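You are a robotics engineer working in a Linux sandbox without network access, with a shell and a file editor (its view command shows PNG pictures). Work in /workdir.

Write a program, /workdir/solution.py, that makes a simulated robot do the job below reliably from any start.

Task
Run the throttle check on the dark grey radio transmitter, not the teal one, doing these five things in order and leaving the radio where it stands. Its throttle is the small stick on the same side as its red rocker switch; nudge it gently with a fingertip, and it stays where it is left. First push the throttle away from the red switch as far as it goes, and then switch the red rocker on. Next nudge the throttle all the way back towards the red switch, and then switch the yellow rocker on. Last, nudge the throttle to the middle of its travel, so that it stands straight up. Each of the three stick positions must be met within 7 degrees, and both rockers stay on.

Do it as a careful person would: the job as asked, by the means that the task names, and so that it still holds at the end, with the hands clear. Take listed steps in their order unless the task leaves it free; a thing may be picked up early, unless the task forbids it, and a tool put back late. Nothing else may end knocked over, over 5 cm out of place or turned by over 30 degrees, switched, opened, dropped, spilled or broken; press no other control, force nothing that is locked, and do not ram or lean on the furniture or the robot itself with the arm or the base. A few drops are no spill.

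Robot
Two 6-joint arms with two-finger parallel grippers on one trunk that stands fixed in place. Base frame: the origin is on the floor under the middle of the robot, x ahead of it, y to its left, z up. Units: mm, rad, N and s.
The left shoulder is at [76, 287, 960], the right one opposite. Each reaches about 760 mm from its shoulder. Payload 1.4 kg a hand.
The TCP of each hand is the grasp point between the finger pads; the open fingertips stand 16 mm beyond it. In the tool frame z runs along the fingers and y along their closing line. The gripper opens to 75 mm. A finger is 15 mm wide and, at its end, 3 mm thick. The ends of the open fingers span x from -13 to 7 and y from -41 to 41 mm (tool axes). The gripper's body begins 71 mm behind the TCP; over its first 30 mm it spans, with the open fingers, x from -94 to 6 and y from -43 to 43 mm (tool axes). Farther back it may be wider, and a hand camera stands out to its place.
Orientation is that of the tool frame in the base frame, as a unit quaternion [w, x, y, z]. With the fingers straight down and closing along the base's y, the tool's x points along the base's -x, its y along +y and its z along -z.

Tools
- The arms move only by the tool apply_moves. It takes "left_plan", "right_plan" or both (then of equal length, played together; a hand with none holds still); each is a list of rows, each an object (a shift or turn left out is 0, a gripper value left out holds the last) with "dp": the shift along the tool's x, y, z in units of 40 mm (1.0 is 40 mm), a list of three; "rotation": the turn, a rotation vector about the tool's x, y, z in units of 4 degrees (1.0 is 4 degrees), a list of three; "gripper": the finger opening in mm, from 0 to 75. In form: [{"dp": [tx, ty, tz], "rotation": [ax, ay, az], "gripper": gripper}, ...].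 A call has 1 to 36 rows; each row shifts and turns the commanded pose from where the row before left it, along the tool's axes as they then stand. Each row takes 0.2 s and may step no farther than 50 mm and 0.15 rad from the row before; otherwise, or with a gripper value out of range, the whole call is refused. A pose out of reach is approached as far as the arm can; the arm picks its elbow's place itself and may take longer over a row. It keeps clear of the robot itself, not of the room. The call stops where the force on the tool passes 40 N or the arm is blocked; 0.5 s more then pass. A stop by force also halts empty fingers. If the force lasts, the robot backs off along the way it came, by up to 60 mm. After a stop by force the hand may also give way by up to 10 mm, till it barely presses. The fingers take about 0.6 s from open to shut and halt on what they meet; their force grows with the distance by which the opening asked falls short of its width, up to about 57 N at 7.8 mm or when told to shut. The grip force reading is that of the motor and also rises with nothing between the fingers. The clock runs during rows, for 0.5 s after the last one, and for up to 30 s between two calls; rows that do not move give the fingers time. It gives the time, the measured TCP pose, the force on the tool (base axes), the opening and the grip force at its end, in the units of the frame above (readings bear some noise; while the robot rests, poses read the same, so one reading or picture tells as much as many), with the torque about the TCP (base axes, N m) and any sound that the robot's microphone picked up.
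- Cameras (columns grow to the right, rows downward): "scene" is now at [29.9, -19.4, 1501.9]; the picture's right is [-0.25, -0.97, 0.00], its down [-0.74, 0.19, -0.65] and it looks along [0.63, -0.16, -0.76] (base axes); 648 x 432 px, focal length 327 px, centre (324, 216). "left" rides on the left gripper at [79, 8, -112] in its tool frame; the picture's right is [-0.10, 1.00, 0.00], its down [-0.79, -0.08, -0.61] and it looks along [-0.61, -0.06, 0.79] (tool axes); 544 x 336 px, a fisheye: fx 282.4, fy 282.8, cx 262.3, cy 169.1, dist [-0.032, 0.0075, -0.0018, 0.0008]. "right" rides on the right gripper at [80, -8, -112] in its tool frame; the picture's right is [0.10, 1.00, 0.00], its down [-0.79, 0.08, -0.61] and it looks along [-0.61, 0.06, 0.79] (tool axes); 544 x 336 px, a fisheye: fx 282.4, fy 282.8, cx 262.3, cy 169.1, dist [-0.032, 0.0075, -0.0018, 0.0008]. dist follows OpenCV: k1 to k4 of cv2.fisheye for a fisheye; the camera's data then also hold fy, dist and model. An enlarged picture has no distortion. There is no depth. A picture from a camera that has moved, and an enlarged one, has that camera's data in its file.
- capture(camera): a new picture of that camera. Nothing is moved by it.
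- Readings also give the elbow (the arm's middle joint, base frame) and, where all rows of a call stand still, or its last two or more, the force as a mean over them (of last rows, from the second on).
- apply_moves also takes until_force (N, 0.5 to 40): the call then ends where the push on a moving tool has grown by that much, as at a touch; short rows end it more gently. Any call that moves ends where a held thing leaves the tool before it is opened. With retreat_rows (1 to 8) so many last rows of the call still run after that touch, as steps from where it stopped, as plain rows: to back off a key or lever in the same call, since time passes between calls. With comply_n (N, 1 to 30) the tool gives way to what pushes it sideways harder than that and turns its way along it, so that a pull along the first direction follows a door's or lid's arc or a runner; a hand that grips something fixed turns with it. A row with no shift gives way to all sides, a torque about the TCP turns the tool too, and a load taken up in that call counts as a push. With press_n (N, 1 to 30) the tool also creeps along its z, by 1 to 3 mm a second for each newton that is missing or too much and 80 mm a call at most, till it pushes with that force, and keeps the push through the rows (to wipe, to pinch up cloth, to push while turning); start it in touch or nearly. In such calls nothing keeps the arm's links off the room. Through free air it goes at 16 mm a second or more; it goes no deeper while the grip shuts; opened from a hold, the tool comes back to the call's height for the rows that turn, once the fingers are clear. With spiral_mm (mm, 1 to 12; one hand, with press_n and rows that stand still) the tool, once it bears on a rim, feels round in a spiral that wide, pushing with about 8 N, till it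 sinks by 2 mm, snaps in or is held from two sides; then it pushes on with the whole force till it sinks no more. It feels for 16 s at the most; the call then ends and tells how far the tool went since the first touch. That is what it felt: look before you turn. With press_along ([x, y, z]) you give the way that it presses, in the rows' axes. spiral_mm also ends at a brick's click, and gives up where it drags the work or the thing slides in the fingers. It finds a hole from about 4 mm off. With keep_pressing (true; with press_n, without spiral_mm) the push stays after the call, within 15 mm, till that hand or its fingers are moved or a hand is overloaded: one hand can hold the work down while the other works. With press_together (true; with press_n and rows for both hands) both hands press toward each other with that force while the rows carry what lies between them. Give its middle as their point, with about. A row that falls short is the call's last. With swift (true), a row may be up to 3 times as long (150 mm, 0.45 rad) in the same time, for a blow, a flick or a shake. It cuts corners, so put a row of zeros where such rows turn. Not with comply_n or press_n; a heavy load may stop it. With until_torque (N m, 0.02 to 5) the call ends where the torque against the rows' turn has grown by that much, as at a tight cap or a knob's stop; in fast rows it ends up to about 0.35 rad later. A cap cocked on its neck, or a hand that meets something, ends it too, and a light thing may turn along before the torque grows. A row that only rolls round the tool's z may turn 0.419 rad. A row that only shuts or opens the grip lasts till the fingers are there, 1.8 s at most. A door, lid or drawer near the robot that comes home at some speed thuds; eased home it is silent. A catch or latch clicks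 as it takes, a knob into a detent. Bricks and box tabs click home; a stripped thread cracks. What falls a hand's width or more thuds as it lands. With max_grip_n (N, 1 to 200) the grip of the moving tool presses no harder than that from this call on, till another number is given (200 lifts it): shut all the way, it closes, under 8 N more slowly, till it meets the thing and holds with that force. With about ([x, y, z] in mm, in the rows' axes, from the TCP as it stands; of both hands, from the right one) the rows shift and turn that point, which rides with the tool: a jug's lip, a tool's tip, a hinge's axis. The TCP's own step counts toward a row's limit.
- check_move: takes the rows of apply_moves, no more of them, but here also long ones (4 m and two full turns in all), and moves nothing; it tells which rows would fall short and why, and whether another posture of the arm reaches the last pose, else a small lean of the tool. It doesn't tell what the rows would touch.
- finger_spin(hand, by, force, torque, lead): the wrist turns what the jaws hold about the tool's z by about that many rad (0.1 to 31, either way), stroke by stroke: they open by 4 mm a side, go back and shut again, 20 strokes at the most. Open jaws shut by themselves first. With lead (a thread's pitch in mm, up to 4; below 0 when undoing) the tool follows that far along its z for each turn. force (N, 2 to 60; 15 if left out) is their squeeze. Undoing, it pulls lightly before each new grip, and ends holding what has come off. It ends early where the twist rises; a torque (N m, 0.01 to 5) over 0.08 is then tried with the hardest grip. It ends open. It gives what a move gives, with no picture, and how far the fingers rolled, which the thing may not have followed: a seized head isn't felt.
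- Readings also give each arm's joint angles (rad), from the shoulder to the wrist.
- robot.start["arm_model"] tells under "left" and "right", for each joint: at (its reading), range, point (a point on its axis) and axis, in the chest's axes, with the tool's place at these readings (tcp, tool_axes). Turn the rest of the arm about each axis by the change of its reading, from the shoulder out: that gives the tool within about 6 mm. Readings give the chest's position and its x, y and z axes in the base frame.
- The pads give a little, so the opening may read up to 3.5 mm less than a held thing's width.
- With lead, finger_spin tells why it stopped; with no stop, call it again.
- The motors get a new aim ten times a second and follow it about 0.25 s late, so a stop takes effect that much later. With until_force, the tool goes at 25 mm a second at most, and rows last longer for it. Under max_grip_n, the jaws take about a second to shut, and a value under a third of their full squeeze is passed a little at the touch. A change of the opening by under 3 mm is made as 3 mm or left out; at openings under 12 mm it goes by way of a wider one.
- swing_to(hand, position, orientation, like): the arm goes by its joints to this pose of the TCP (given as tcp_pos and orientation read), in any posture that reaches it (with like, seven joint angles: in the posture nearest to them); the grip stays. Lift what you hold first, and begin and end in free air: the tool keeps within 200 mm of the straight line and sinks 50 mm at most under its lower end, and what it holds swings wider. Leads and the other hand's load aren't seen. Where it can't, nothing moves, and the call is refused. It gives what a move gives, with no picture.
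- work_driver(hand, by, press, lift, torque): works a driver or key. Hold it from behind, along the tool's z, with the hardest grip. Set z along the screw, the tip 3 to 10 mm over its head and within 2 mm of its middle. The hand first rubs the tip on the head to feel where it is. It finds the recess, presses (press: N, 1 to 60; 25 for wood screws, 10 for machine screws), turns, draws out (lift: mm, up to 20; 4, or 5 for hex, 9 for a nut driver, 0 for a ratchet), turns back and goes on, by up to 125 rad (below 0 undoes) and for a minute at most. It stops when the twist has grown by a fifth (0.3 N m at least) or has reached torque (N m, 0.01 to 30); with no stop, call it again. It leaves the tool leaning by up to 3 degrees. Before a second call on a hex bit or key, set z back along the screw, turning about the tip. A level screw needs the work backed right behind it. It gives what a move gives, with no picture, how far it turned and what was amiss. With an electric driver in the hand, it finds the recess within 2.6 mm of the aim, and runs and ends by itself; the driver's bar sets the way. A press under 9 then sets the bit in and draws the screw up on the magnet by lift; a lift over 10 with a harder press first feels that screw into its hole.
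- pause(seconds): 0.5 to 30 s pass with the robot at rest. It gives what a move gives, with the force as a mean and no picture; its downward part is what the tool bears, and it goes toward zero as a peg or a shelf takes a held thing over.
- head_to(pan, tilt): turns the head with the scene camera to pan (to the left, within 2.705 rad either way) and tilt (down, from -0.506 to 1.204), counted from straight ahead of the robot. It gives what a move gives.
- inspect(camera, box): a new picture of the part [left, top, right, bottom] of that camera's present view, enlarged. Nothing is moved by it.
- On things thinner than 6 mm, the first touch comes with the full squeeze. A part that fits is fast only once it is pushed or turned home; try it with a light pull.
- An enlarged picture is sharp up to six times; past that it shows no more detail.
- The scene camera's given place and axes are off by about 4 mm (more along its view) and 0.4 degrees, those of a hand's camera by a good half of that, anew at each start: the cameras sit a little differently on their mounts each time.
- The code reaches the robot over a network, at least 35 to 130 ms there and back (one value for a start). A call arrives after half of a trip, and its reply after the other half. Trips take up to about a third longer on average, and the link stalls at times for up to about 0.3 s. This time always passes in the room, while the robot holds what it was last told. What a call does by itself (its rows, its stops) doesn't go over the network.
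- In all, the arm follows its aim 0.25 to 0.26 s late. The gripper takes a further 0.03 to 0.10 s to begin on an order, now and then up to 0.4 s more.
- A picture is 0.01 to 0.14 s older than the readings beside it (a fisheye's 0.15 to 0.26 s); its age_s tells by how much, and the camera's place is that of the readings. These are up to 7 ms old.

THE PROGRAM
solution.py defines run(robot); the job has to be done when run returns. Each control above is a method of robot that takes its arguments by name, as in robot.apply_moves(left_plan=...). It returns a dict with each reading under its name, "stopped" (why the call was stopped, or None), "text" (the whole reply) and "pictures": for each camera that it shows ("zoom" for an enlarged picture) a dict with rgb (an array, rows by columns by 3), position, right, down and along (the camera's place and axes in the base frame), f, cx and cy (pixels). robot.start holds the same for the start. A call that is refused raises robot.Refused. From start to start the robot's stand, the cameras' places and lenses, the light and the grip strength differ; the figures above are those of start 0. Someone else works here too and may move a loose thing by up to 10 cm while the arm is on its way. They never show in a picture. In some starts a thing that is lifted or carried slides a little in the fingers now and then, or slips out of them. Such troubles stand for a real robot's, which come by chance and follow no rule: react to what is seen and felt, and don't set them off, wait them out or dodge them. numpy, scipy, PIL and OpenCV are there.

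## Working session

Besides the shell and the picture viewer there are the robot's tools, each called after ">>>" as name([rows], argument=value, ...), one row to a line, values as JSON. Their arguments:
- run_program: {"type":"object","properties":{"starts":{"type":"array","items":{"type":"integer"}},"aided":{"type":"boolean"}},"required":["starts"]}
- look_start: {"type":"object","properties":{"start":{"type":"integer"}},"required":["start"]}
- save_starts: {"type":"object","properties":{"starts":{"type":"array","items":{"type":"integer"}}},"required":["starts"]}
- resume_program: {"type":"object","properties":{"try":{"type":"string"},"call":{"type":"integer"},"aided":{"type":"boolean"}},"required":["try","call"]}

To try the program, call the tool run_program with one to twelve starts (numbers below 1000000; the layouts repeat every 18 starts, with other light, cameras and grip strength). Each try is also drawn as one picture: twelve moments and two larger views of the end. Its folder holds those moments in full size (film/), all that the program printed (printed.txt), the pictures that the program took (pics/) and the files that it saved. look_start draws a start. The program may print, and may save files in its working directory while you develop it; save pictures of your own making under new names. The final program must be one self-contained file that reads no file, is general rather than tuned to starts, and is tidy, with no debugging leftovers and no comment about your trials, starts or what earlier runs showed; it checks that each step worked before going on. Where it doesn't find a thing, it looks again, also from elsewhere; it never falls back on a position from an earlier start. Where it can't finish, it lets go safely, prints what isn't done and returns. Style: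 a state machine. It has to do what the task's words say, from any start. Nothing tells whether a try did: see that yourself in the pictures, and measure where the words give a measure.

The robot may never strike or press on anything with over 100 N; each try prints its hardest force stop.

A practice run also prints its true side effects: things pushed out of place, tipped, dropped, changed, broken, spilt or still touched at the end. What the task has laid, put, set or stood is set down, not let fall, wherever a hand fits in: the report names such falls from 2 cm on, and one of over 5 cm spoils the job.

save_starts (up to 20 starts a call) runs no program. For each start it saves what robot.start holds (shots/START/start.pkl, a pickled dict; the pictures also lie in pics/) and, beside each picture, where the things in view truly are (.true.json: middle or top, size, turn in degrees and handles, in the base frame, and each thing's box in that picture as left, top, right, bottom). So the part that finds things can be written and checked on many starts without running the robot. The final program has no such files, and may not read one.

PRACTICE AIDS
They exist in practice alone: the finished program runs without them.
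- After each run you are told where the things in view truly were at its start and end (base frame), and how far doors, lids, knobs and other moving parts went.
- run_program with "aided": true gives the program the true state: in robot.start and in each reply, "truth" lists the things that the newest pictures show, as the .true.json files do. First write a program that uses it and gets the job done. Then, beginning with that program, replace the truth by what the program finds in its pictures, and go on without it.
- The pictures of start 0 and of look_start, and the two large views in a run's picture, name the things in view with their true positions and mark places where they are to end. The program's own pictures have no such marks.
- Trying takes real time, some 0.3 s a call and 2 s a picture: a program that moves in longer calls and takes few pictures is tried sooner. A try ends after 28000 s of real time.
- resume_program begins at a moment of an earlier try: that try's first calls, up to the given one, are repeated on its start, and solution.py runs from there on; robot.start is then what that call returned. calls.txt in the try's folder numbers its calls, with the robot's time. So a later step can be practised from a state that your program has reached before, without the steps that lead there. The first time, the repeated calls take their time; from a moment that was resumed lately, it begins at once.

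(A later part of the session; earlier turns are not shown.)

```bash
cd /workdir/my && wc -l sol.py && sed -n 1,420p sol.py
```

```text
1022 sol.py
"""Throttle check on the dark grey radio transmitter, as a state machine.

The head camera finds the radio. Each hand is then steered by its own camera:
a picture gives the pose of the radio's face, and with it the fingers' place on
the radio and the angles of the stick and the rockers. Shut fingers serve as a
fingertip. The radio slides more easily than its throttle moves, so the other
hand steadies it while the throttle is nudged.

Face frame: the origin lies on the top face midway between the two sticks, x
leads away from the rockers and z up. Lengths are in mm, forces in N, the angles
of the joints in rad and all others in degrees.
"""
import itertools
from enum import Enum, auto

import cv2
import numpy as np
from scipy import ndimage
from scipy.optimize import least_squares
from scipy.spatial.transform import Rotation

# The radio's build, in the face frame.
STICK_Y, STICK_PIVOT_Z, STICK_TRAVEL = 45.0, -8.0, 26.0
KNOB_RADIUS, KNOB_HEIGHT = 4.8, 38.5
CAP_RADIUS, CAP_HEIGHT = 3.9, 39.3
RING_INNER, RING_OUTER, RING_Z = 18.66, 22.88, 1.4
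ROCKER_X, ROCKER_Y, ROCKER_PIVOT_Z, ROCKER_TOP_Z = -50.0, 52.0, 4.0, 7.5
BUTTON = np.array([4.0, 0.0, 4.0])
DISPLAY = (-60.1, -43.9, 25.1, 1.2)  # from x, to x, half width, height
PANEL = (-76.0, 32.0, 68.0, 0.0)
NEAR_WALL_X = -84.0

# The fingers, in the tool frame.
TIP = np.array([0.5, 0.0, 16.0])  # midway between their ends
TIP_CORNER = np.array([6.0, 0.0, 16.0])  # the corner that the hand camera sees
TIP_HALF_WIDTH, TIP_THICKNESS = 5.5, 2.2
MAX_OPENING, OPENING_STEP = 75.0, 3.1  # the gripper makes no smaller steps
CORNER_OUTSET = 1.6  # from a finger's pad to its corner

# The arms.
JOINTS = [0, 1, 3, 4, 5, 6]  # the readings that belong to real joints
FINE_JOINTS = [5], [4, 5], [1, 4, 5]  # wrist roll, wrist swing and shoulder lift
FRICTION_LAG = np.array([3.5, 13.5, 8.0, 5.5, 5.0, 4.0]) * 1e-3
STIFFNESS = np.array([80.0, 80.0, 80.0, 10.0, 10.0, 10.0]) * 1e3  # N mm / rad
MAX_JOINT_LEAD, MAX_TOOL_LEAD = 0.43, 0.68  # an arm whose aim leads by more counts as blocked
JOINT_MARGIN = np.array([0.05, 0.05, 0.75, 0.02, 0.05, 0.02])
REACH_CONCESSIONS = [(0, 0), (2, 0), (4, 0), (6, 0), (8, 0), (8, 1), (8, 3), (8, 6), (8, 12), (8, 20)]
FINGERS_DOWN = np.diag([-1.0, 1.0, -1.0])
PARK = {"left": (260.0, 300.0, 1016.0), "right": (260.0, -300.0, 1016.0)}

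# Looking.
HEAD_VIEWS = [(0.0, 0.98), (0.45, 0.9), (-0.45, 0.9), (0.0, 0.7)]
WORK_SPACE = np.array([[0.0, -950.0, 500.0], [950.0, 950.0, 1000.0]])
HAND_BOX = [110, 10, 414, 314]
HOVER_Z = 62.0

# Working. A lean is how far the fingers point forward, how far the hand tilts
# towards its own side and how far its closing line is skewed from the face's x.
CALIBRATION_LEAN = (15, 25, -10)
PUSH_FOOT = (-50.0, 30.0, 1.0)  # where the standing finger holds the radio down
PUSH_HEIGHT, PUSH_OUTWARD = 34.5, 8
PUSH_HOLD_FORCE, PUSH_FORWARD_SHARE = 32.0, 0.3
PULL_LEAN, PULL_ROLL = (8, 38, -8), 0.23  # the fingertip rolls with the stick by this share
PULL_SPOT = (-1.0, 3.5, -8.0)  # where it touches, from TIP
BRACE_LEAN, BRACE_OPENING, BRACE_TOP_Y, BRACE_SHARE = (16, 16, -14), 59, 37.0, 0.85
PRESS_LEAN = (5, 0, -20)
PRESS_LEVER = 8.0
PRESS_FORCES = (8.0, 15.0, 23.0, 30.0)
STICK_TOLERANCE = 3.5
MAX_SETBACKS = 8


class Setback(Exception):
    """A step cannot go on before the hands are cleared and the radio is found anew."""


# ---------------------------------------------------------------- geometry

def turn(axis, degrees):
    return Rotation.from_euler(axis, degrees, degrees=True).as_matrix()


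def heading(vector):
    return np.degrees(np.arctan2(vector[1], vector[0]))


def to_rotvec(matrix):
    return Rotation.from_matrix(matrix).as_rotvec()


def from_rotvec(vector):
    return Rotation.from_rotvec(vector).as_matrix()


def circle(count):
    """Unit vectors spread round the z axis."""
    angles = (np.arange(count) + 0.5) * 2 * np.pi / count
    return np.column_stack([np.cos(angles), np.sin(angles), np.zeros(count)])


class Pose:
    """A rigid transform; calling it maps points."""

    def __init__(self, rot, pos):
        self.rot, self.pos = np.asarray(rot, float), np.asarray(pos, float)

    def __call__(self, points):
        return np.asarray(points, float) @ self.rot.T + self.pos

    def __matmul__(self, other):
        return Pose(self.rot @ other.rot, self(other.pos))

    def inverse(self):
        return Pose(self.rot.T, -self.rot.T @ self.pos)


def stick_pose(y, angle):
    """The stick at this y of the face, leaning away from the rockers by angle."""
    return Pose(turn("y", angle), [0.0, y, STICK_PIVOT_Z])


def face_edges():
    """Points on the face's fixed edges, each with the direction to its brighter side."""
    points, normals = [], []
    for y in (STICK_Y, -STICK_Y):
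        for radius, bright in ((RING_OUTER, -1), (RING_INNER, 1)):
            points.extend(circle(40) * radius + [0, y, RING_Z])
            normals.extend(circle(40) * bright)
    for near, far, half_width, z in (DISPLAY, PANEL):
        middle, half_length = (near + far) / 2, (far - near) / 2
        for side, t in itertools.product((1, -1), np.linspace(-0.85, 0.85, 14)):
            points += [(middle + side * half_length, t * half_width, z),
                       (middle + t * half_length, side * half_width, z)]
            normals += [(-side, 0, 0), (0, -side, 0)]
    return np.array(points, float), np.array(normals, float)


EDGE_POINTS, EDGE_NORMALS = face_edges()


# ------------------------------------------------------------------ vision

class Picture:
    """A picture without distortion, with its camera's pose as the robot reads it."""

    def __init__(self, data):
        self.rgb = np.ascontiguousarray(data["rgb"], dtype=np.uint8)
        axes = np.column_stack([data["right"], data["down"], data["along"]])
        self.pose = Pose(from_rotvec(to_rotvec(axes)), data["position"])
        self.f, self.centre = data["f"], np.array([data["cx"], data["cy"]])
        self.grey = self.rgb.astype(np.float32).mean(axis=2)
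        self.log_grey = np.log(cv2.GaussianBlur(self.grey, (0, 0), 0.8) + 8.0)

    def project(self, points):
        local = self.pose.inverse()(points)
        return self.centre + self.f * local[..., :2] / local[..., 2:]

    def ray(self, pixel):
        return self.pose.rot @ np.append((pixel - self.centre) / self.f, 1.0)

    def colours(self, points):
        pixels = self.project(points)
        return np.stack([sample(self.rgb[..., k], pixels) for k in range(3)], axis=-1)


def sample(image, pixels):
    """Interpolated values, NaN outside the image."""
    return ndimage.map_coordinates(image, [pixels[..., 1], pixels[..., 0]],
                                   output=float, order=1, cval=np.nan)


def colour_spots(picture, least_area):
    """The middles of the red, yellow and blue patches, largest first."""
    hue, saturation, value = cv2.split(cv2.cvtColor(picture.rgb, cv2.COLOR_RGB2HSV))
    masks = {"red": ((hue < 9) | (hue > 168)) & (saturation > 95) & (value > 70),
             "yellow": (hue > 15) & (hue < 38) & (saturation > 70) & (value > 90),
             "blue": (hue > 100) & (hue < 122) & (saturation > 70) & (value > 80)}
    spots = {}
    for name, mask in masks.items():
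        _, _, stats, middles = cv2.connectedComponentsWithStats(mask.astype(np.uint8))
        areas = stats[1:, cv2.CC_STAT_AREA]
        spots[name] = [middles[1 + k] for k in np.argsort(-areas) if areas[k] >= least_area]
    return spots


def level_pose(picture, pixels, points):
    """The level face pose that shows two points of the face at two pixels, or None."""
    rays = np.array([picture.ray(pixel) for pixel in pixels])
    if rays[:, 2].max() > -0.1:
        return None
    rays /= -rays[:, 2:]
    seen, known = rays[1] - rays[0], np.subtract(points[1], points[0])
    drop = np.linalg.norm(known) / max(np.linalg.norm(seen), 1e-6)
    rot = turn("z", heading(seen) - heading(known))
    return Pose(rot, picture.pose.pos + drop * rays[0] - rot @ points[0])


def face_guesses(picture, low, high):
    """Face poses in a box from low to high, as pairs of coloured patches suggest them."""
    spots = colour_spots(picture, 60)
    for side in (1, -1):
        places = {"red": np.array([ROCKER_X, side * ROCKER_Y, ROCKER_TOP_Z - 1]),
                  "yellow": np.array([ROCKER_X, -side * ROCKER_Y, ROCKER_TOP_Z - 1]),
                  "blue": BUTTON}
        for first, second in itertools.combinations(places, 2):
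            for pixels in itertools.product(spots[first][:5], spots[second][:5]):
                guess = level_pose(picture, pixels, (places[first], places[second]))
                if guess is not None and np.all((low < guess.pos) & (guess.pos < high)):
                    yield guess


def match_edges(picture, face, reach):
    """Seeks the face's edges within reach (mm) of where the pose puts them.

    Gives the points found, their pixels, the edges' normals in mm per pixel, and
    how many points were in view.
    """
    points, normals = EDGE_POINTS, EDGE_NORMALS
    pixels = picture.project(face(points))
    along = picture.project(face(points + np.cross(normals, [0, 0, 1]))) - pixels
    across = picture.project(face(points + normals)) - pixels
    normals = along[:, ::-1] * [1, -1] / np.linalg.norm(along, axis=1, keepdims=True)
    scale = (normals * across).sum(axis=1, keepdims=True)
    normals, scale = normals * np.sign(scale), np.maximum(np.abs(scale), 0.05)
    span = int(min(reach * np.median(scale), 40)) + 3
    steps = np.arange(-span, span + 1)
    profiles = sample(picture.log_grey, pixels[:, None] + normals[:, None] * steps[:, None])
    in_view = ~np.isnan(profiles).any(axis=1)
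    profiles = np.exp(np.nan_to_num(profiles))
    slopes = profiles[:, 2:] - profiles[:, :-2]
    peak = slopes[:, 1:-1].argmax(axis=1) + 1
    before, top, after = (slopes[np.arange(len(peak)), peak + k] for k in (-1, 0, 1))
    found = in_view & (top > 5) & (top > before) & (top > after)
    offset = steps[peak + 1] + 0.5 * (before - after) / np.minimum(before - 2 * top + after, -1e-6)
    pixels = pixels + normals * offset[:, None]
    return points[found], pixels[found], (normals / scale)[found], in_view.sum()


def fit_face(picture, face):
    """Refines a guessed pose on the face's edges; None where they don't bear it out."""
    def changed(change):
        return face @ Pose(from_rotvec(change[3:] / 100), change[:3])

    def misfit(change):
        return ((picture.project(changed(change)(points)) - pixels) * normals).sum(axis=1)

    for reach in (4.0, 4.0, 3.0, 2.0, 1.0, 0.7):
        points, pixels, normals, in_view = match_edges(picture, face, reach)
        if len(points) < 60:
            return None
        fit = least_squares(misfit, np.zeros(6), loss="cauchy", f_scale=reach / 4, max_nfev=20)
        face = changed(fit.x)
    agreeing = (np.abs(fit.fun) < 0.3).sum()
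    level = face.rot[2, 2] > np.cos(np.radians(14))
    return face if level and agreeing >= max(55, 0.28 * in_view) else None


def is_dark_grey(picture, face):
    patch = [(x, y, 0.0) for x in range(-36, -14, 4) for y in range(-28, 29, 4)]
    colours = picture.colours(face(patch))
    colours = colours[~np.isnan(colours[:, 0])]
    if len(colours) == 0:
        return False
    colour = np.median(colours, axis=0)
    return np.ptp(colour) < 0.3 * colour.max()


def find_face(picture, low, high, expected=None):
    """The pose of the dark grey radio's face in this picture, or None."""
    for guess in itertools.chain([expected] if expected else [], face_guesses(picture, low, high)):
        face = fit_face(picture, guess)
        if face is not None and is_dark_grey(picture, face):
            return face
    return None


def red_side(picture, face):
    """The sign of the red rocker's y on the face."""
    colours = picture.colours(face([(ROCKER_X, y, ROCKER_TOP_Z) for y in (ROCKER_Y, -ROCKER_Y)]))
    greenness = colours[:, 1] / (colours[:, 0] + 1)
    return 1 if greenness[0] < greenness[1] else -1


def stick_angle(picture, face, y):
    """The stick's lean, from the bright cap on its knob; None where that isn't seen."""
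    angles = np.arange(-STICK_TRAVEL - 3, STICK_TRAVEL + 3, 0.2)
    rings = np.array([circle(32) * radius + [0, 0, CAP_HEIGHT]
                      for radius in (CAP_RADIUS / 2, CAP_RADIUS - 0.45, CAP_RADIUS + 0.45)])
    points = np.array([(face @ stick_pose(y, angle))(rings) for angle in angles])
    core, inside, outside = sample(picture.log_grey, picture.project(points)).transpose(1, 0, 2)
    evidence = np.tanh((inside - outside - np.abs(inside - core)) / 0.2)
    scores = np.nan_to_num(np.maximum(evidence, -0.1)).mean(axis=1)
    best = scores.argmax()
    rival = scores[np.abs(angles - angles[best]) > 5].max()
    return angles[best] if scores[best] > max(0.25, 1.3 * rival) else None


def rocker_angle(picture, face, y):
    """The rocker's tilt (above 0 is on), from its outline; None where that is hidden."""
    pivot = np.array([ROCKER_X, y, ROCKER_PIVOT_Z])
    gx, gy = np.mgrid[-21:21:0.125, -17:17:0.125]
    grid = np.stack([gx, gy, np.zeros_like(gx)], axis=-1)
    colours = np.nan_to_num(picture.colours(face(grid + pivot)))
    chroma = colours[..., 0] - colours[..., 2]
    ground, paint = np.percentile(chroma, [40, 90])
    if paint - ground < 25:
        return None
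    labels, _ = ndimage.label(chroma > (ground + paint) / 2)
    patch = labels == 1 + np.bincount(labels.ravel())[1:].argmax()
    directions = circle(24).T
    extents = (grid[patch] @ directions).max(axis=0)
    eye = face.inverse()(picture.pose.pos) - pivot
    core = np.array(list(itertools.product((-11.6, 11.6), (-6.1, 6.1), (0.6, 1.65))))
    angles = np.arange(-12.0, 12.1, 0.5)
    misfits = []
    for angle in angles:
        sight = core @ turn("y", -angle).T - eye
        outline = eye - sight * eye[2] / sight[:, 2:]
        misfits.append(np.std((outline @ directions).max(axis=0) - extents))
    return angles[np.argmin(misfits)] if min(misfits) < 0.3 else None


def finger_corner(picture, pixel):
    """The top corner of an open finger near this pixel; None unless it stands out cleanly."""
    half, zoom = 34, 4
    patch = cv2.getRectSubPix(picture.grey, (2 * half + 1, 2 * half + 1), tuple(map(float, pixel)))
    patch = cv2.resize(patch, None, fx=zoom, fy=zoom, interpolation=cv2.INTER_CUBIC)
    dark, bright = np.percentile(patch, [1, 65])
    labels, count = ndimage.label(patch < (dark + bright) / 2)
    on_bottom = np.bincount(labels[-1], minlength=count + 1)[1:]
    if bright < 1.6 * dark or not on_bottom.any():
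        return None
    rows, columns = np.nonzero(labels == 1 + on_bottom.argmax())
    top = rows.min()
    width = (rows == top + 6 * zoom).sum() / zoom
    if top == 0 or not 8 < width < 22:
        return None
    end = rows < top + 4 * zoom
    corner = np.array([columns[end].mean(), rows[end].mean() - 2 * zoom])
    return (corner + 0.5) / zoom - 0.5 - half + pixel


def mount_error(picture, tool, gap):
    """How far the open fingers appear from their places (tool axes), or None."""
    spread = np.array([0.0, gap + 2 * CORNER_OUTSET, 0.0])
    corners = [finger_corner(picture, picture.project(tool(TIP_CORNER + k * spread)))
               for k in (0.5, -0.5)]
    if any(corner is None for corner in corners):
        return None
    rays = np.array([picture.ray(corner) for corner in corners]) @ tool.rot
    system = rays.T * [1, -1]
    depths = np.linalg.lstsq(system, spread, rcond=None)[0]
    error = tool.inverse()(picture.pose.pos) + depths @ rays / 2 - TIP_CORNER
    sound = np.linalg.norm(system @ depths - spread) < 1.2 and np.linalg.norm(error) < 13
    return error if sound else None


# -------------------------------------------------------------------- arms

class Arm:
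    """One arm, commanded joint by joint so that each joint's give and friction are allowed for."""

    def __init__(self, robot, name):
        self.robot, self.name, self.partner = robot, name, None
        self.side = np.sign(PARK[name][1])
        model = robot.start["arm_model"][name]
        chest = Pose(np.transpose(robot.start["chest axes"]), robot.start["chest position"])
        self.zero = np.array(model["at"])[JOINTS]
        self.low, self.high = np.array(model["range"])[JOINTS].T
        self.points = chest(np.array(model["point"])[JOINTS])
        self.axes = np.array(model["axis"])[JOINTS] @ chest.rot.T
        tool_rot = from_rotvec(to_rotvec(np.transpose(model["tool_axes"])))
        self.tool_at_zero = chest @ Pose(tool_rot, model["tcp"])
        self.parked = self.solve(Pose(FINGERS_DOWN, PARK[name]), self.zero)
        self.read(robot.start)
        self.aim = self.joints.copy()
        self.bias = np.zeros(6)

    def forward(self, joints):
        """The tool's pose and the Jacobian at these joint angles."""
        chain, points, axes = Pose(np.eye(3), np.zeros(3)), [], []
        turns = from_rotvec(self.axes * (joints - self.zero)[:, None])
        for point, axis, rot in zip(self.points, self.axes, turns):
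            points.append(chain(point))
            axes.append(chain.rot @ axis)
            chain = chain @ Pose(rot, point - rot @ point)
        tool = chain @ self.tool_at_zero
        return tool, np.hstack([np.cross(axes, tool.pos - np.array(points)), axes]).T

    def solve(self, goal, joints):
        """The joint angles near the given ones that put the tool at goal, or None."""
        weights = np.array([1.0, 1.0, 1.0, 200.0, 200.0, 200.0])
        for _ in range(25):
            tool, jacobian = self.forward(joints)
            error = np.append(goal.pos - tool.pos, to_rotvec(goal.rot @ tool.rot.T)) * weights
            if np.linalg.norm(error) < 0.01:
                return joints
            jacobian = jacobian * weights[:, None]
            step = np.linalg.solve(jacobian.T @ jacobian + 25 * np.eye(6), jacobian.T @ error)
            joints = joints + step / max(1.0, np.abs(step).max() / 0.5)
        return None

    def within_limits(self, joints):
        return np.all((self.low + JOINT_MARGIN < joints) & (joints < self.high - JOINT_MARGIN))

    def reach(self, rot, tip):
        """The joint angles that put the fingertip there, turned as near to rot as they can."""
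        for spin, forward in REACH_CONCESSIONS:
            turned = turn("y", -forward) @ turn("z", self.side * spin) @ rot
            joints = self.solve(Pose(turned, tip - turned @ TIP), self.parked)
            if joints is not None:
                joints[5] = np.clip(joints[5], self.low[5] + 0.05, self.high[5] - 0.05)
                if self.within_limits(joints):
                    return joints
        raise Setback(f"the {self.name} arm does not reach far enough")

    def fine_goals(self, offset, tolerance):
        """Joint angles that shift the fingertip by about offset with few joints, the fewest first."""
        tool, jacobian = self.forward(self.joints)
        jacobian = jacobian[:3] + np.cross(jacobian[3:].T, tool.rot @ TIP).T
```

```bash
cd /workdir/my && sed -n 420,800p sol.py
```

```text
        jacobian = jacobian[:3] + np.cross(jacobian[3:].T, tool.rot @ TIP).T
        jacobian, offset = jacobian / np.reshape(tolerance, (3, 1)), offset / tolerance
        for used in FINE_JOINTS:
            change = np.zeros(6)
            change[used] = np.linalg.lstsq(jacobian[:, used], offset, rcond=None)[0]
            if np.abs(jacobian @ change - offset).max() < 0.7:
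                yield self.joints + change

    def bearing(self, joints, loads):
        """The aim under which the arm, held at these joint angles, exerts some forces.

        Each load is a force and its place relative to the fingertip, in base axes.
        """
        tool, jacobian = self.forward(joints)
        wrench = sum(np.append(force, np.cross(tool.rot @ TIP + place, force))
                     for force, place in loads)
        return joints + self.bias + jacobian.T @ wrench / STIFFNESS

    def bears(self, aim):
        """Whether the arm can be given this aim while something holds it where it is."""
        lead = to_rotvec(self.tool.rot.T @ self.forward(aim)[0].rot)
        return (self.within_limits(aim) and np.linalg.norm(lead) < MAX_TOOL_LEAD
                and np.abs(aim - self.joints).max() < MAX_JOINT_LEAD)

    def most(self, force, aim_for):
        """As much of a force as the arm can be asked for, and the aim for that."""
        while force > 0 and not self.bears(aim_for(force)):
            force = max(0.0, force - 0.5)
        return force, aim_for(force)

    def read(self, reply):
        w, x, y, z = reply[self.name + "_orientation"]
        self.tool = Pose(Rotation.from_quat([x, y, z, w]).as_matrix(), reply[self.name + "_tcp_pos"])
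        self.gap = reply[self.name + "_finger_gap"]
        rounded = np.array(reply[self.name + "_joint angles"])[JOINTS]
        exact = self.solve(self.tool, rounded)
        self.joints = rounded if exact is None else exact

    def steps(self, aims):
        poses = [self.forward(aim)[0] for aim in aims]
        return [before.inverse() @ after for before, after in zip(poses, poses[1:])]

    def ramp(self, start, end, row_mm):
        """Joint aims from start to end, in rows of at most about row_mm."""
        steps = self.steps(np.linspace(start, end, 9))
        size = max(max(np.linalg.norm(step.pos) / row_mm, np.linalg.norm(to_rotvec(step.rot)) / 0.11)
                   for step in steps)
        return list(np.linspace(start, end, int(size * len(steps)) + 2)[1:])

    def rows(self, aims):
        """A row for each joint aim, and one in which the arm settles."""
        return [{"dp": (step.pos / 40).tolist(),
                 "rotation": (np.degrees(to_rotvec(step.rot)) / 4).tolist()}
                for step in self.steps([self.aim, *aims, aims[-1]])]

    def command(self, aims, gripper=None, partner_aims=None):
        """Plays these joint aims, and along with them as many of the other arm."""
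        paths = {self: aims} if partner_aims is None else {self: aims, self.partner: partner_aims}
        plans = {arm: arm.rows(path) for arm, path in paths.items()}
        if gripper is not None:
            plans[self][0]["gripper"] = gripper
        for first in range(0, len(plans[self]), 36):
            reply = self.robot.apply_moves(**{arm.name + "_plan": rows[first:first + 36]
                                              for arm, rows in plans.items()})
            for arm in (self, self.partner):
                arm.read(reply)
                if reply["stopped"]:
                    arm.aim, arm.bias = arm.joints.copy(), np.zeros(6)
            if reply["stopped"]:
                raise Setback(reply["stopped"])
        for arm, path in paths.items():
            arm.aim = path[-1]

    def move(self, goal, row_mm):
        """Goes to these joint angles; each joint that moves first takes up its friction lag."""
        moving = np.abs(goal - self.joints) > 7e-4
        lead = self.bias + np.sign(goal - self.joints) * FRICTION_LAG
        taut = np.where(moving, self.joints + lead, self.aim)
        end = np.where(moving, goal + lead, self.aim)
        self.command(self.ramp(self.aim, taut, 20) + self.ramp(taut, end, row_mm))
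        miss = np.where(moving, goal - self.joints, 0.0)
        self.bias += miss - 0.8 * np.clip(miss, -0.012, 0.012)

    def move_with_partner(self, aim, partner_aim, row_mm):
        """Changes the aims of both arms in step."""
        ends = {self: aim, self.partner: partner_aim}
        count = max(len(arm.ramp(arm.aim, end, row_mm)) for arm, end in ends.items())
        own, other = (np.linspace(arm.aim, end, count + 1)[1:] for arm, end in ends.items())
        self.command(own, partner_aims=other)

    def ease(self, goal):
        """Goes slowly towards these joint angles, where something may hold the arm back."""
        aim = goal + self.bias + np.sign(goal - self.joints) * FRICTION_LAG
        self.command(self.ramp(self.aim, aim, 4))

    def press(self, force):
        """Bears down with about this force on what the fingertip touches, and lets up again."""
        rest, down = self.aim, np.array([0.0, 0.0, -1.0])
        _, full = self.most(force, lambda f: self.bearing(self.joints, [(f * down, np.zeros(3))]))
        self.command(self.ramp(rest, full, 8))
        self.command(self.ramp(self.aim, rest, 12))

    def grip(self, opening):
        if abs(self.gap - opening) > 2:
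            self.command([self.aim] * 4, gripper=opening)


class Hand:
    """A hand that is steered over the radio's face by its own camera."""

    def __init__(self, robot, name):
        self.robot, self.arm = robot, Arm(robot, name)
        self.side = self.arm.side
        self.tip_in_camera = None
        self.at_work = False
        self.radio = None  # the face as the head camera found it
        self.picture = self.face = None  # the last picture and the face as it appears there
        self.stance = None  # the rotation that the hand is to have in the face frame
        self.leeway = None  # how far it may stray from that, in rad
        self.tip = None  # the pose that the fingertip is seen to have there

    def leaning(self, forward, outward, skew):
        """The hand's rotation in the face frame; its camera looks across the face."""
        return (turn("y", -forward) @ turn("x", -self.side * outward)
                @ turn("z", self.side * (90 + skew)) @ FINGERS_DOWN)

    def snap(self):
        return Picture(self.robot.inspect(camera=self.arm.name, box=HAND_BOX)["pictures"]["zoom"])

    def calibrate(self, radio):
        """On the way to the radio, finds where the fingertip lies before the camera."""
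        self.arm.grip(MAX_OPENING)
        goal = self.arm.reach(radio.rot @ self.leaning(*CALIBRATION_LEAN),
                              radio([0.0, 60.0 * self.side, HOVER_Z]))
        start, errors = self.arm.joints, []
        for share in (0.6, 0.7, 0.8, 0.9, 0.5, 0.4, 0.3, 0.2, 0.1):
            self.arm.move(start + share * (goal - start), 35)
            picture, tool = self.snap(), self.arm.tool
            error = mount_error(picture, tool, self.arm.gap)
            if error is None:
                continue
            alike = [other for other in errors if np.linalg.norm(other - error) < 1.5]
            if alike:
                tip = Pose(np.eye(3), TIP + np.mean([error, *alike], axis=0))
                self.tip_in_camera = picture.pose.inverse() @ tool @ tip
                return
            errors.append(error)
        raise Setback(f"the {self.arm.name} fingertips are not clearly seen")

    def behind(self, place, height):
        """The point at this height from which the fingers point at a place."""
        return place + self.stance[:, 2] * (height - place[2]) / self.stance[2, 2]

    def arrive(self, radio, stance, place, opening=0, leeway=0.12):
        """Brings the fingers through free air till they point at a place from well above."""
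        self.radio, self.stance, self.leeway = radio, stance, leeway
        goal = self.arm.reach(radio.rot @ stance, radio(self.behind(place, HOVER_Z)))
        self.arm.grip(opening)
        self.at_work, self.face = True, None
        self.arm.move(goal, 25)
        self.look()

    def look(self):
        """Finds the face, and the fingertip on it, in a new picture."""
        for _ in range(2):
            picture = self.snap()
            face = find_face(picture, self.radio.pos - 70, self.radio.pos + 70, self.face)
            if face is not None:
                break
        else:
            raise Setback(f"the {self.arm.name} camera does not see the radio")
        tip = face.inverse() @ picture.pose @ self.tip_in_camera
        before, allowed = (self.face, 25.0) if self.face else (self.radio, 35.0)
        jump = np.linalg.norm(face(tip.pos) - before(tip.pos))
        twist = np.degrees(to_rotvec(face.rot @ self.radio.rot.T)[2])
        if jump > allowed or abs(twist) > 12:
            raise Setback("the radio has moved")
        self.picture, self.face, self.tip = picture, face, tip

    def read_stick(self, y):
        for _ in range(3):
            self.look()
            angle = stick_angle(self.picture, self.face, y)
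            if angle is not None:
                return angle
        raise Setback("the throttle cannot be made out")

    def goal(self, place, tolerance):
        """Joint angles for a place on the face; the fewer joints move, the better it is met."""
        offset = self.radio.rot @ (place - self.tip.pos)
        whole = self.arm.reach(self.face.rot @ self.stance, self.arm.tool(TIP) + offset)
        for joints in self.arm.fine_goals(offset, tolerance):
            strayed = np.linalg.norm(to_rotvec(self.arm.steps([whole, joints])[0].rot))
            if np.abs(offset).max() < 7 and strayed < self.leeway and self.arm.within_limits(joints):
                return joints
        return whole

    def settle(self, place, tolerance):
        """Steers the fingertip till it is seen within tolerance (x, y, z) of a place."""
        for _ in range(12):
            error = np.abs(place - self.tip.pos)
            if np.all(error <= tolerance):
                return
            self.arm.move(self.goal(place, tolerance), np.clip(error.max() / 4, 2.0, 10.0))
            self.look()
        raise Setback(f"the {self.arm.name} fingertip does not settle in its place")

    def touch(self, place):
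        """Eases the fingertip towards a place till it rests lightly on what is there."""
        self.arm.ease(self.goal(place, (0.7, 1.5, 0.7)))
        self.look()

    def lift(self):
        """Draws the fingers back from the radio, along their length."""
        tip = self.radio.inverse()(self.arm.tool(TIP))
        if tip[2] < HOVER_Z:
            clear = self.radio(self.behind(tip, HOVER_Z + 10))
            self.arm.move(self.arm.reach(self.arm.tool.rot, clear), 12)

    def withdraw(self):
        """Takes the hand off the radio and parks it out of the head camera's way."""
        if self.at_work:
            self.lift()
            self.at_work = False
        if np.abs(self.arm.joints - self.arm.parked).max() > 0.05:
            self.arm.move(self.arm.parked, 35)


# ---------------------------------------------------- nudging the throttle

class Push:
    """Nudges the throttle away from the rockers, with one hand.

    One finger stands on the face and holds the radio down. As the hand opens step
    by step, the tip of the other finger moves the knob.
    """

    def __init__(self, hand, y):
        self.hand, self.arm, self.y = hand, hand.arm, y
        self.anchor = self.rot = None  # the standing finger's place and the hand's turn, base frame

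    def pose(self, foot, angle):
        """The hand's rotation and opening with one finger at foot and the other at the knob."""
        stick = stick_pose(self.y, angle)
        toward = stick.inverse()(foot)[:2]
        span = stick([*KNOB_RADIUS * toward / np.linalg.norm(toward), PUSH_HEIGHT]) - foot
        slope = np.degrees(np.arcsin(span[2] / np.linalg.norm(span)))
        rot = turn("z", heading(span)) @ self.hand.leaning(slope, PUSH_OUTWARD, 0)
        return rot, np.linalg.norm(span) - 2 * TIP_THICKNESS

    def to_pusher(self, rot):
        """From midway between the fingers to the outer edge of the one that pushes."""
        return rot[:, 1] * -self.hand.side * (self.arm.gap / 2 + TIP_THICKNESS)

    def foot(self):
        """Where the standing finger is seen on the face."""
        return self.hand.tip.pos - self.to_pusher(self.hand.tip.rot)

    def is_at_knob(self, angle):
        pusher = self.hand.tip.pos + self.to_pusher(self.hand.tip.rot)
        _, aside, height = stick_pose(self.y, angle).inverse()(pusher)
        return abs(aside) < 6.0 and abs(height - PUSH_HEIGHT) < 5.0

    def stand(self, radio, angle):
        hand = self.hand
        foot = np.multiply(PUSH_FOOT, [1, np.sign(self.y), 1])
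        rot, opening = self.pose(foot, angle)
        hand.arrive(radio, rot, foot + [20.0, 0.0, 0.0], opening - 9.0)
        place = foot + self.to_pusher(rot)
        hand.settle(hand.behind(place, place[2] + 26), (4.0, 4.0, 5.0))
        hand.settle(hand.behind(place, place[2] + 5), (2.5, 2.5, 2.5))
        hand.touch(hand.tip.pos - [0.0, 0.0, self.foot()[2]])
        self.rot = self.arm.tool.rot
        self.anchor = self.arm.tool(TIP) - self.to_pusher(self.rot)

    def bear(self, force, opening=None):
        """Bears down on the standing finger, and a little forward."""
        along = self.hand.radio.rot @ [PUSH_FORWARD_SHARE, 0.0, -1.0]
        half = self.to_pusher(self.rot)
        joints = self.arm.reach(self.rot, self.anchor + half)
        _, aim = self.arm.most(force, lambda f: self.arm.bearing(joints, [(f * along, -half)]))
        self.arm.command(self.arm.ramp(self.arm.aim, aim, 12), gripper=opening)

    def point_at(self, angle, opening=None):
        """Turns the hand about the standing finger, towards the knob's place at this angle."""
        hand = self.hand
        hand.stance, _ = self.pose(self.foot(), angle)
        self.rot = from_rotvec(hand.radio.rot @ to_rotvec(hand.stance @ hand.tip.rot.T)) @ self.rot
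        self.bear(PUSH_HOLD_FORCE, opening)
        return hand.read_stick(self.y)

    def stroke(self, angle, goal):
        for _ in range(2):
            angle = self.point_at(angle)
        opening, stalls = self.pose(self.foot(), angle)[1] - OPENING_STEP, 0
        while goal - angle > 2.0 and stalls < 5:
            left = self.pose(self.foot(), goal)[1] - self.pose(self.foot(), angle)[1]
            count = max(1, left // OPENING_STEP)
            opening += max(OPENING_STEP, left / count)
            if opening > MAX_OPENING:
                break
            before, angle = angle, self.point_at(angle + (goal - angle) / count, opening)
            stalls += angle - before < 1.5
            if not self.is_at_knob(angle):
                break

    def run(self, radio, angle, goal):
        """Gives the angle at which the stick is left."""
        self.stand(radio, angle)
        try:
            self.stroke(angle, goal)
        finally:
            self.arm.grip(self.arm.gap - 8.0)
            self.bear(0.0)
        return self.hand.read_stick(self.y)


class Brace:
    """The steadying hand: one finger rests on the face, the other against the near wall."""

    def __init__(self, hand, y):
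        self.hand, self.arm, self.y = hand, hand.arm, y
        self.rest = self.origin = self.wall_place = self.top_place = None

    def to_top(self, rot):
        """From midway between the fingers to the one on the face."""
        return rot[:, 1] * -self.hand.side * BRACE_OPENING / 2

    def place(self, rot, wall_gap, height):
        """Where the hand has to be for its fingers to keep these gaps from wall and face."""
        half, corner = self.to_top(rot), TIP_HALF_WIDTH * np.abs(rot[:, 0])
        return np.array([NEAR_WALL_X - wall_gap - corner[0] + half[0],
                         np.sign(self.y) * BRACE_TOP_Y - half[1],
                         height + corner[2] - half[2]])

    def put_on(self, radio):
        hand = self.hand
        stance = hand.leaning(*BRACE_LEAN)
        beside = self.place(stance, 3.0, 0.0)
        hand.arrive(radio, stance, beside, BRACE_OPENING, leeway=0.06)
        hand.settle(hand.behind(beside, 22.0), (3.0, 3.0, 5.0))
        hand.settle(self.place(hand.tip.rot, 3.0, 4.0), (2.0, 2.5, 2.5))
        hand.touch(self.place(hand.tip.rot, -0.5, 0.0))
        if np.abs(self.place(hand.tip.rot, 0.0, 0.5) - hand.tip.pos).max() > 4:
            raise Setback("the steadying fingers are not in their place")
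        half = self.to_top(hand.tip.rot)
        self.wall_place = radio.rot @ [-half[0], self.y - hand.tip.pos[1], -half[2]]
        self.top_place = radio.rot @ half
        self.rest, self.origin = self.arm.joints, self.arm.tool(TIP)

    def aim(self, force):
        """The aim that holds the radio down and stands up to this force on the stick."""
        against = self.hand.radio.rot @ [BRACE_SHARE * force, 0.0, 0.0]
        down = np.array([0.0, 0.0, -8.0 - 0.6 * force])
        return self.arm.bearing(self.rest, [(against, self.wall_place), (down, self.top_place)])

    def drift(self):
        return np.linalg.norm((self.arm.tool(TIP) - self.origin)[:2])

    def let_go(self):
        self.arm.command(self.arm.ramp(self.arm.aim, self.arm.joints + self.arm.bias, 8))


class Pull:
    """Nudges the throttle towards the rockers while the other hand steadies the radio.

    The back of the fingertip lies against the knob's rim, and its force grows little
    by little till the stick follows.
    """

    def __init__(self, hand, other, y):
        self.hand, self.arm, self.y = hand, hand.arm, y
        self.brace = Brace(other, y)
        self.first_tool = self.first_pose = None  # at the first touch: as read, and on the face

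    def rim(self, angle):
        return stick_pose(self.y, angle)([KNOB_RADIUS, 0.0, KNOB_HEIGHT])

    def pose(self, angle):
        """The fingertip's pose on the face as it touches the stick at this angle."""
        rot = turn("y", PULL_ROLL * angle) @ self.hand.leaning(*PULL_LEAN)
```

```bash
cd /workdir/my && sed -n 800,1030p sol.py; cat dev.py; cat tr.py; cat exp.py
```

```text
        rot = turn("y", PULL_ROLL * angle) @ self.hand.leaning(*PULL_LEAN)
        return Pose(rot, self.rim(angle) - rot @ np.multiply(PULL_SPOT, [1, self.hand.side, 1]))

    def is_at_knob(self, angle):
        _, aside, up = self.hand.tip.pos - self.pose(angle).pos
        return abs(aside) < 4.0 and -6.0 < up < 3.5

    def put_on(self, radio, angle):
        hand, ahead = self.hand, np.array([1.0, 0.0, 0.0])
        pose = self.pose(angle)
        hand.arrive(radio, pose.rot, pose.pos + 7 * ahead)
        angle = hand.read_stick(self.y)
        pose = self.pose(angle)
        hand.settle(hand.behind(pose.pos + 7 * ahead, 42.0), (3.0, 3.0, 5.0))
        hand.settle(pose.pos + 6 * ahead, (3.0, 3.0, 3.0))
        hand.settle(pose.pos + 2 * ahead, (2.0, 1.5, 1.5))
        hand.touch(pose.pos - ahead)
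        self.first_tool, self.first_pose = self.arm.tool, pose
        return angle

    def aim(self, angle, force):
        """The aim that keeps the fingertip at the knob and draws it with this force."""
        first, now, to_base = self.first_pose, self.pose(angle), self.hand.radio.rot
        joints = self.arm.reach(to_base @ now.rot @ first.rot.T @ to_base.T @ self.first_tool.rot,
                                self.first_tool(TIP) + to_base @ (now.pos - first.pos))
        return self.arm.bearing(joints, [(to_base @ [-force, 0.0, 0.0],
                                          to_base @ (self.rim(angle) - now.pos))])

    def bear(self, angle, force):
        """Both hands take up the force, or as much of it as they can; gives how much that is."""
        force, aim = self.arm.most(force, lambda f: self.aim(angle, f))
        self.arm.move_with_partner(aim, self.brace.arm.most(force, self.brace.aim)[1], 6)
        return force

    def stroke(self, angle, goal):
        force = 0.0
        for _ in range(50):
            if angle - goal < 1.5 or not self.is_at_knob(angle) or self.brace.drift() > 25:
                break
            force = self.bear(angle, force + np.clip(0.15 * (angle - goal), 0.7, 2.0))
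            before, angle = angle, self.hand.read_stick(self.y)
            force = max(0.0, force - 0.15 * (before - angle))
        return angle

    def run(self, radio, angle, goal):
        """Gives the angle at which the stick is left."""
        self.brace.put_on(radio)
        angle = self.put_on(radio, angle)
        try:
            angle = self.stroke(angle, goal)
        finally:
            self.bear(angle, 0.0)
        off = self.arm.tool(TIP) + radio.rot @ [6.0, 0.0, 0.0]
        self.arm.move(self.arm.reach(self.arm.tool.rot, off), 3)
        self.hand.lift()
        angle = self.hand.read_stick(self.y)
        self.hand.withdraw()
        self.brace.let_go()
        return angle


# ----------------------------------------------------------- state machine

class State(Enum):
    SURVEY = auto()
    CALIBRATE = auto()
    THROTTLE_AWAY = auto()
    RED_ON = auto()
    THROTTLE_BACK = auto()
    YELLOW_ON = auto()
    THROTTLE_MIDDLE = auto()
    FINAL_CHECK = auto()
    GIVE_UP = auto()
    END = auto()


STEPS = {State.THROTTLE_AWAY: "throttle pushed away from the red switch",
         State.RED_ON: "red rocker switched on",
         State.THROTTLE_BACK: "throttle nudged back towards the red switch",
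         State.YELLOW_ON: "yellow rocker switched on",
         State.THROTTLE_MIDDLE: "throttle nudged to the middle",
         State.FINAL_CHECK: "last look with the hands clear"}


class ThrottleCheck:
    def __init__(self, robot):
        self.robot = robot
        left, right = Hand(robot, "left"), Hand(robot, "right")
        left.arm.partner, right.arm.partner = right.arm, left.arm
        self.hands = {1: left, -1: right}
        self.radio = self.side = self.overview = None
        self.to_do = list(STEPS)
        self.setbacks = 0

    def run(self):
        handlers = {State.SURVEY: self.survey,
                    State.CALIBRATE: self.calibrate,
                    State.THROTTLE_AWAY: lambda: self.set_throttle(STICK_TRAVEL),
                    State.RED_ON: lambda: self.switch_on(self.side),
                    State.THROTTLE_BACK: lambda: self.set_throttle(-STICK_TRAVEL),
                    State.YELLOW_ON: lambda: self.switch_on(-self.side),
                    State.THROTTLE_MIDDLE: lambda: self.set_throttle(0.0),
                    State.FINAL_CHECK: self.final_check,
                    State.GIVE_UP: self.give_up}
        state = State.SURVEY
        while state is not State.END:
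            try:
                state = handlers[state]()
            except (Setback, self.robot.Refused) as trouble:
                print(f"{state.name}: {trouble}")
                self.setbacks += 1
                state = State.SURVEY if self.setbacks <= MAX_SETBACKS else State.GIVE_UP

    def step_done(self, angle):
        print(f"done: {STEPS[self.to_do.pop(0)]} ({angle:+.1f} degrees)")
        return State.SURVEY if self.to_do else State.END

    def survey(self):
        """Parks both hands and finds the dark grey radio with the head camera."""
        for hand in self.hands.values():
            hand.withdraw()
        for pan, tilt in HEAD_VIEWS:
            self.robot.head_to(pan=pan, tilt=tilt)
            for picture in self.close_ups():
                face = find_face(picture, *WORK_SPACE)
                if face is not None:
                    self.radio = Pose(turn("z", heading(face.rot[:, 0])), face.pos)
                    self.side, self.overview = red_side(picture, face), (picture, face)
                    return State.CALIBRATE
        raise Setback("the dark grey radio is not in sight")

    def close_ups(self):
        """Enlarged pictures of each place where a red and a yellow patch lie side by side."""
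        def enlarged(middle, width):
            half = size * min(width / size[0], 1.0) / 2
            middle = np.clip(middle, half, size - half)
            box = [int(round(edge)) for edge in (*(middle - half), *(middle + half))]
            return Picture(self.robot.inspect(camera="scene", box=box)["pictures"]["zoom"])

        wide = Picture(self.robot.capture(camera="scene")["pictures"]["scene"])
        size = np.array(wide.grey.shape[::-1], float)
        rockers = np.array([(ROCKER_X, y, ROCKER_TOP_Z) for y in (ROCKER_Y, -ROCKER_Y)])
        for closer in (False, True):
            view = enlarged(size / 2, size[0] / 2) if closer else wide
            spots = colour_spots(view, 5)
            guesses = [level_pose(view, pair, rockers)
                       for pair in itertools.product(spots["red"], spots["yellow"])]
            guesses = [guess for guess in guesses if guess is not None
                       and 600 < guess.pos[2] < 950 and np.linalg.norm(guess.pos[:2]) < 950]
            guesses.sort(key=lambda guess: (not is_dark_grey(view, guess), abs(guess.pos[1])))
            for guess in guesses[:5]:
                ends = wide.project(guess(rockers))
                yield enlarged(ends.mean(axis=0), 3.4 * np.linalg.norm(ends[0] - ends[1]))

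    def calibrate(self):
        for hand in self.hands.values():
            if hand.tip_in_camera is None:
                hand.calibrate(self.radio)
                hand.withdraw()
        return self.to_do[0]

    def set_throttle(self, goal):
        y = self.side * STICK_Y
        angle = stick_angle(*self.overview, y)
        if angle is None:
            raise Setback("the throttle cannot be made out")
        near, far = self.hands[self.side], self.hands[-self.side]
        nudge = Push(far, y) if goal > angle else Pull(near, far, y)
        angle = nudge.run(self.radio, angle, goal)
        if abs(angle - goal) > STICK_TOLERANCE:
            raise Setback(f"the throttle stands at {angle:.0f} degrees instead of {goal:.0f}")
        return self.step_done(angle)

    def switch_on(self, side):
        """Presses the rocker's marked end, harder each time, till it is seen to be on."""
        hand, y = self.hands[side], side * ROCKER_Y
        above = np.array([ROCKER_X - PRESS_LEVER, y, ROCKER_TOP_Z + 4.0])
        hand.arrive(self.radio, hand.leaning(*PRESS_LEAN), above + [0, 15 * side, 0])
        angle = self.read_rocker(hand, y)
        for force in PRESS_FORCES:
            if angle < 2:
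                hand.settle(above + [0, 0, 8], (3.0, 3.0, 4.0))
                hand.settle(above, (0.8, 1.5, 1.8))
                hand.touch(above - [0, 0, 4])
                hand.arm.press(force)
                hand.lift()
                hand.look()
                angle = self.read_rocker(hand, y)
        if angle < 2:
            raise Setback("the rocker is still off")
        return self.step_done(angle)

    @staticmethod
    def read_rocker(hand, y):
        """Reads a rocker's tilt from above, from elsewhere if the fingers hide it."""
        for dx, dy in ((0, 15), (-20, 30), (20, 30), (0, 45)):
            place = np.array([ROCKER_X - PRESS_LEVER + dx, y + hand.side * dy, HOVER_Z])
            hand.settle(place, (10.0, 10.0, 15.0))
            angle = rocker_angle(hand.picture, hand.face, y)
            if angle is not None:
                return angle
        raise Setback("the rocker cannot be made out")

    def final_check(self):
        """With the hands parked, makes sure that the throttle still stands upright."""
        angle = stick_angle(*self.overview, self.side * STICK_Y)
        if angle is None or abs(angle) > STICK_TOLERANCE + 1.5:
            self.to_do.insert(0, State.THROTTLE_MIDDLE)
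            raise Setback("the throttle is not seen upright")
        return self.step_done(angle)

    def give_up(self):
        for hand in self.hands.values():
            try:
                hand.withdraw()
            except (Setback, self.robot.Refused) as trouble:
                print(f"the {hand.arm.name} hand is not parked: {trouble}")
        print("not done: " + "; ".join(STEPS[state] for state in self.to_do))
        return State.END


def run(robot):
    ThrottleCheck(robot).run()


# ---- practice wrapper
import pickle as _pk, sys as _sys
_LOG=[]
class _Rec:
    def __init__(s,r): s._r=r;s.start=r.start;s.Refused=r.Refused
    def __getattr__(s,n):
        def f(**k):
            o=getattr(s._r,n)(**k);_LOG.append((n,k,o));return o
        return f
_look=Hand.look
def _l(s):
    _look(s);_LOG.append(('look',s.arm.name,dict(face=(s.face.rot,s.face.pos),tip=(s.tip.rot,s.tip.pos),stance=s.stance,place=_sys._getframe(1).f_locals.get('place'),who=_sys._getframe(1).f_code.co_name)))
Hand.look=_l
_bear=Pull.bear
def _b(s,angle,force):
    f=_bear(s,angle,force);_LOG.append(('bear',0,dict(angle=angle,asked=force,force=f,drift=s.brace.drift(),off=s.hand.tip.pos-s.pose(angle).pos)));return f
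Pull.bear=_b
_pa=Push.point_at
def _p(s,angle,opening=None):
    a=_pa(s,angle,opening);_LOG.append(('push',0,dict(angle=a,opening=opening or 0,gap=s.arm.gap,foot=s.foot(),on=stick_pose(s.y,a).inverse()(s.hand.tip.pos+s.to_pusher(s.hand.tip.rot)))));return a
Push.point_at=_p
_init=Setback.__init__
def _i(s,m): _init(s,m);_LOG.append(('setback',m,{}))
Setback.__init__=_i
def run(robot):
    try: ThrottleCheck(_Rec(robot)).run()
    finally: _pk.dump(_LOG,open('log.pkl','wb'))
import sys,pickle,glob
from rep import *
np.set_printoptions(precision=1,suppress=True,linewidth=200)
S=lambda v,p=1:' '.join('%.*f'%(p,x) for x in v)
L=pickle.load(open(glob.glob('/workdir/runs/%s/log.pkl'%sys.argv[1])[0],'rb'));a,b=int(sys.argv[2]),int(sys.argv[3]);only=sys.argv[4:] 
for i,(n,k,o) in enumerate(L):
    if n=='inspect': pic=o
    if n=='apply_moves': mv=o
    if not a<=i<=b: continue
    if n=='setback': print(i,'SETBACK',k[:150])
    if n=='bear': print(i,'bear %.1f F%.1f/%.1f dr%.0f off %s'%(o['angle'],o['force'],o['asked'],o['drift'],S(o['off'])),truth(pic,'radio throttle stick',fc))
    if n=='push': print(i,'push %.1f (%s) open %.0f/%.1f foot %s on %s F %s'%(o['angle'],truth(pic,'radio throttle stick',fc),o['opening'],o['gap'],S(o['foot'][:2]),S(o['on']),S(mv['right_force'],0)))
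    if n=='look': fc=o['face'][1]
    if n=='look' and (not only or o['who'] in only):
        T=[t for t in pic.get('truth') or [] if t['name']=='radio transmitter' and abs(t['centre'][1]-o['face'][1][1])<130]
        e='' if o['place'] is None else 'e '+S(o['tip'][1]-o['place'])
        print(i,k[0],o['who'][:4],S(o['tip'][1],0),e,'r%.0f'%np.degrees(np.linalg.norm(to_rotvec(o['tip'][0]@o['stance'].T))),f(truth(pic,'radio throttle stick',o['face'][1])),*[S([*t['centre'][:2],t['yaw'],t['tilt']],0) for t in T[:1]])
MAX_SETBACKS=0
```

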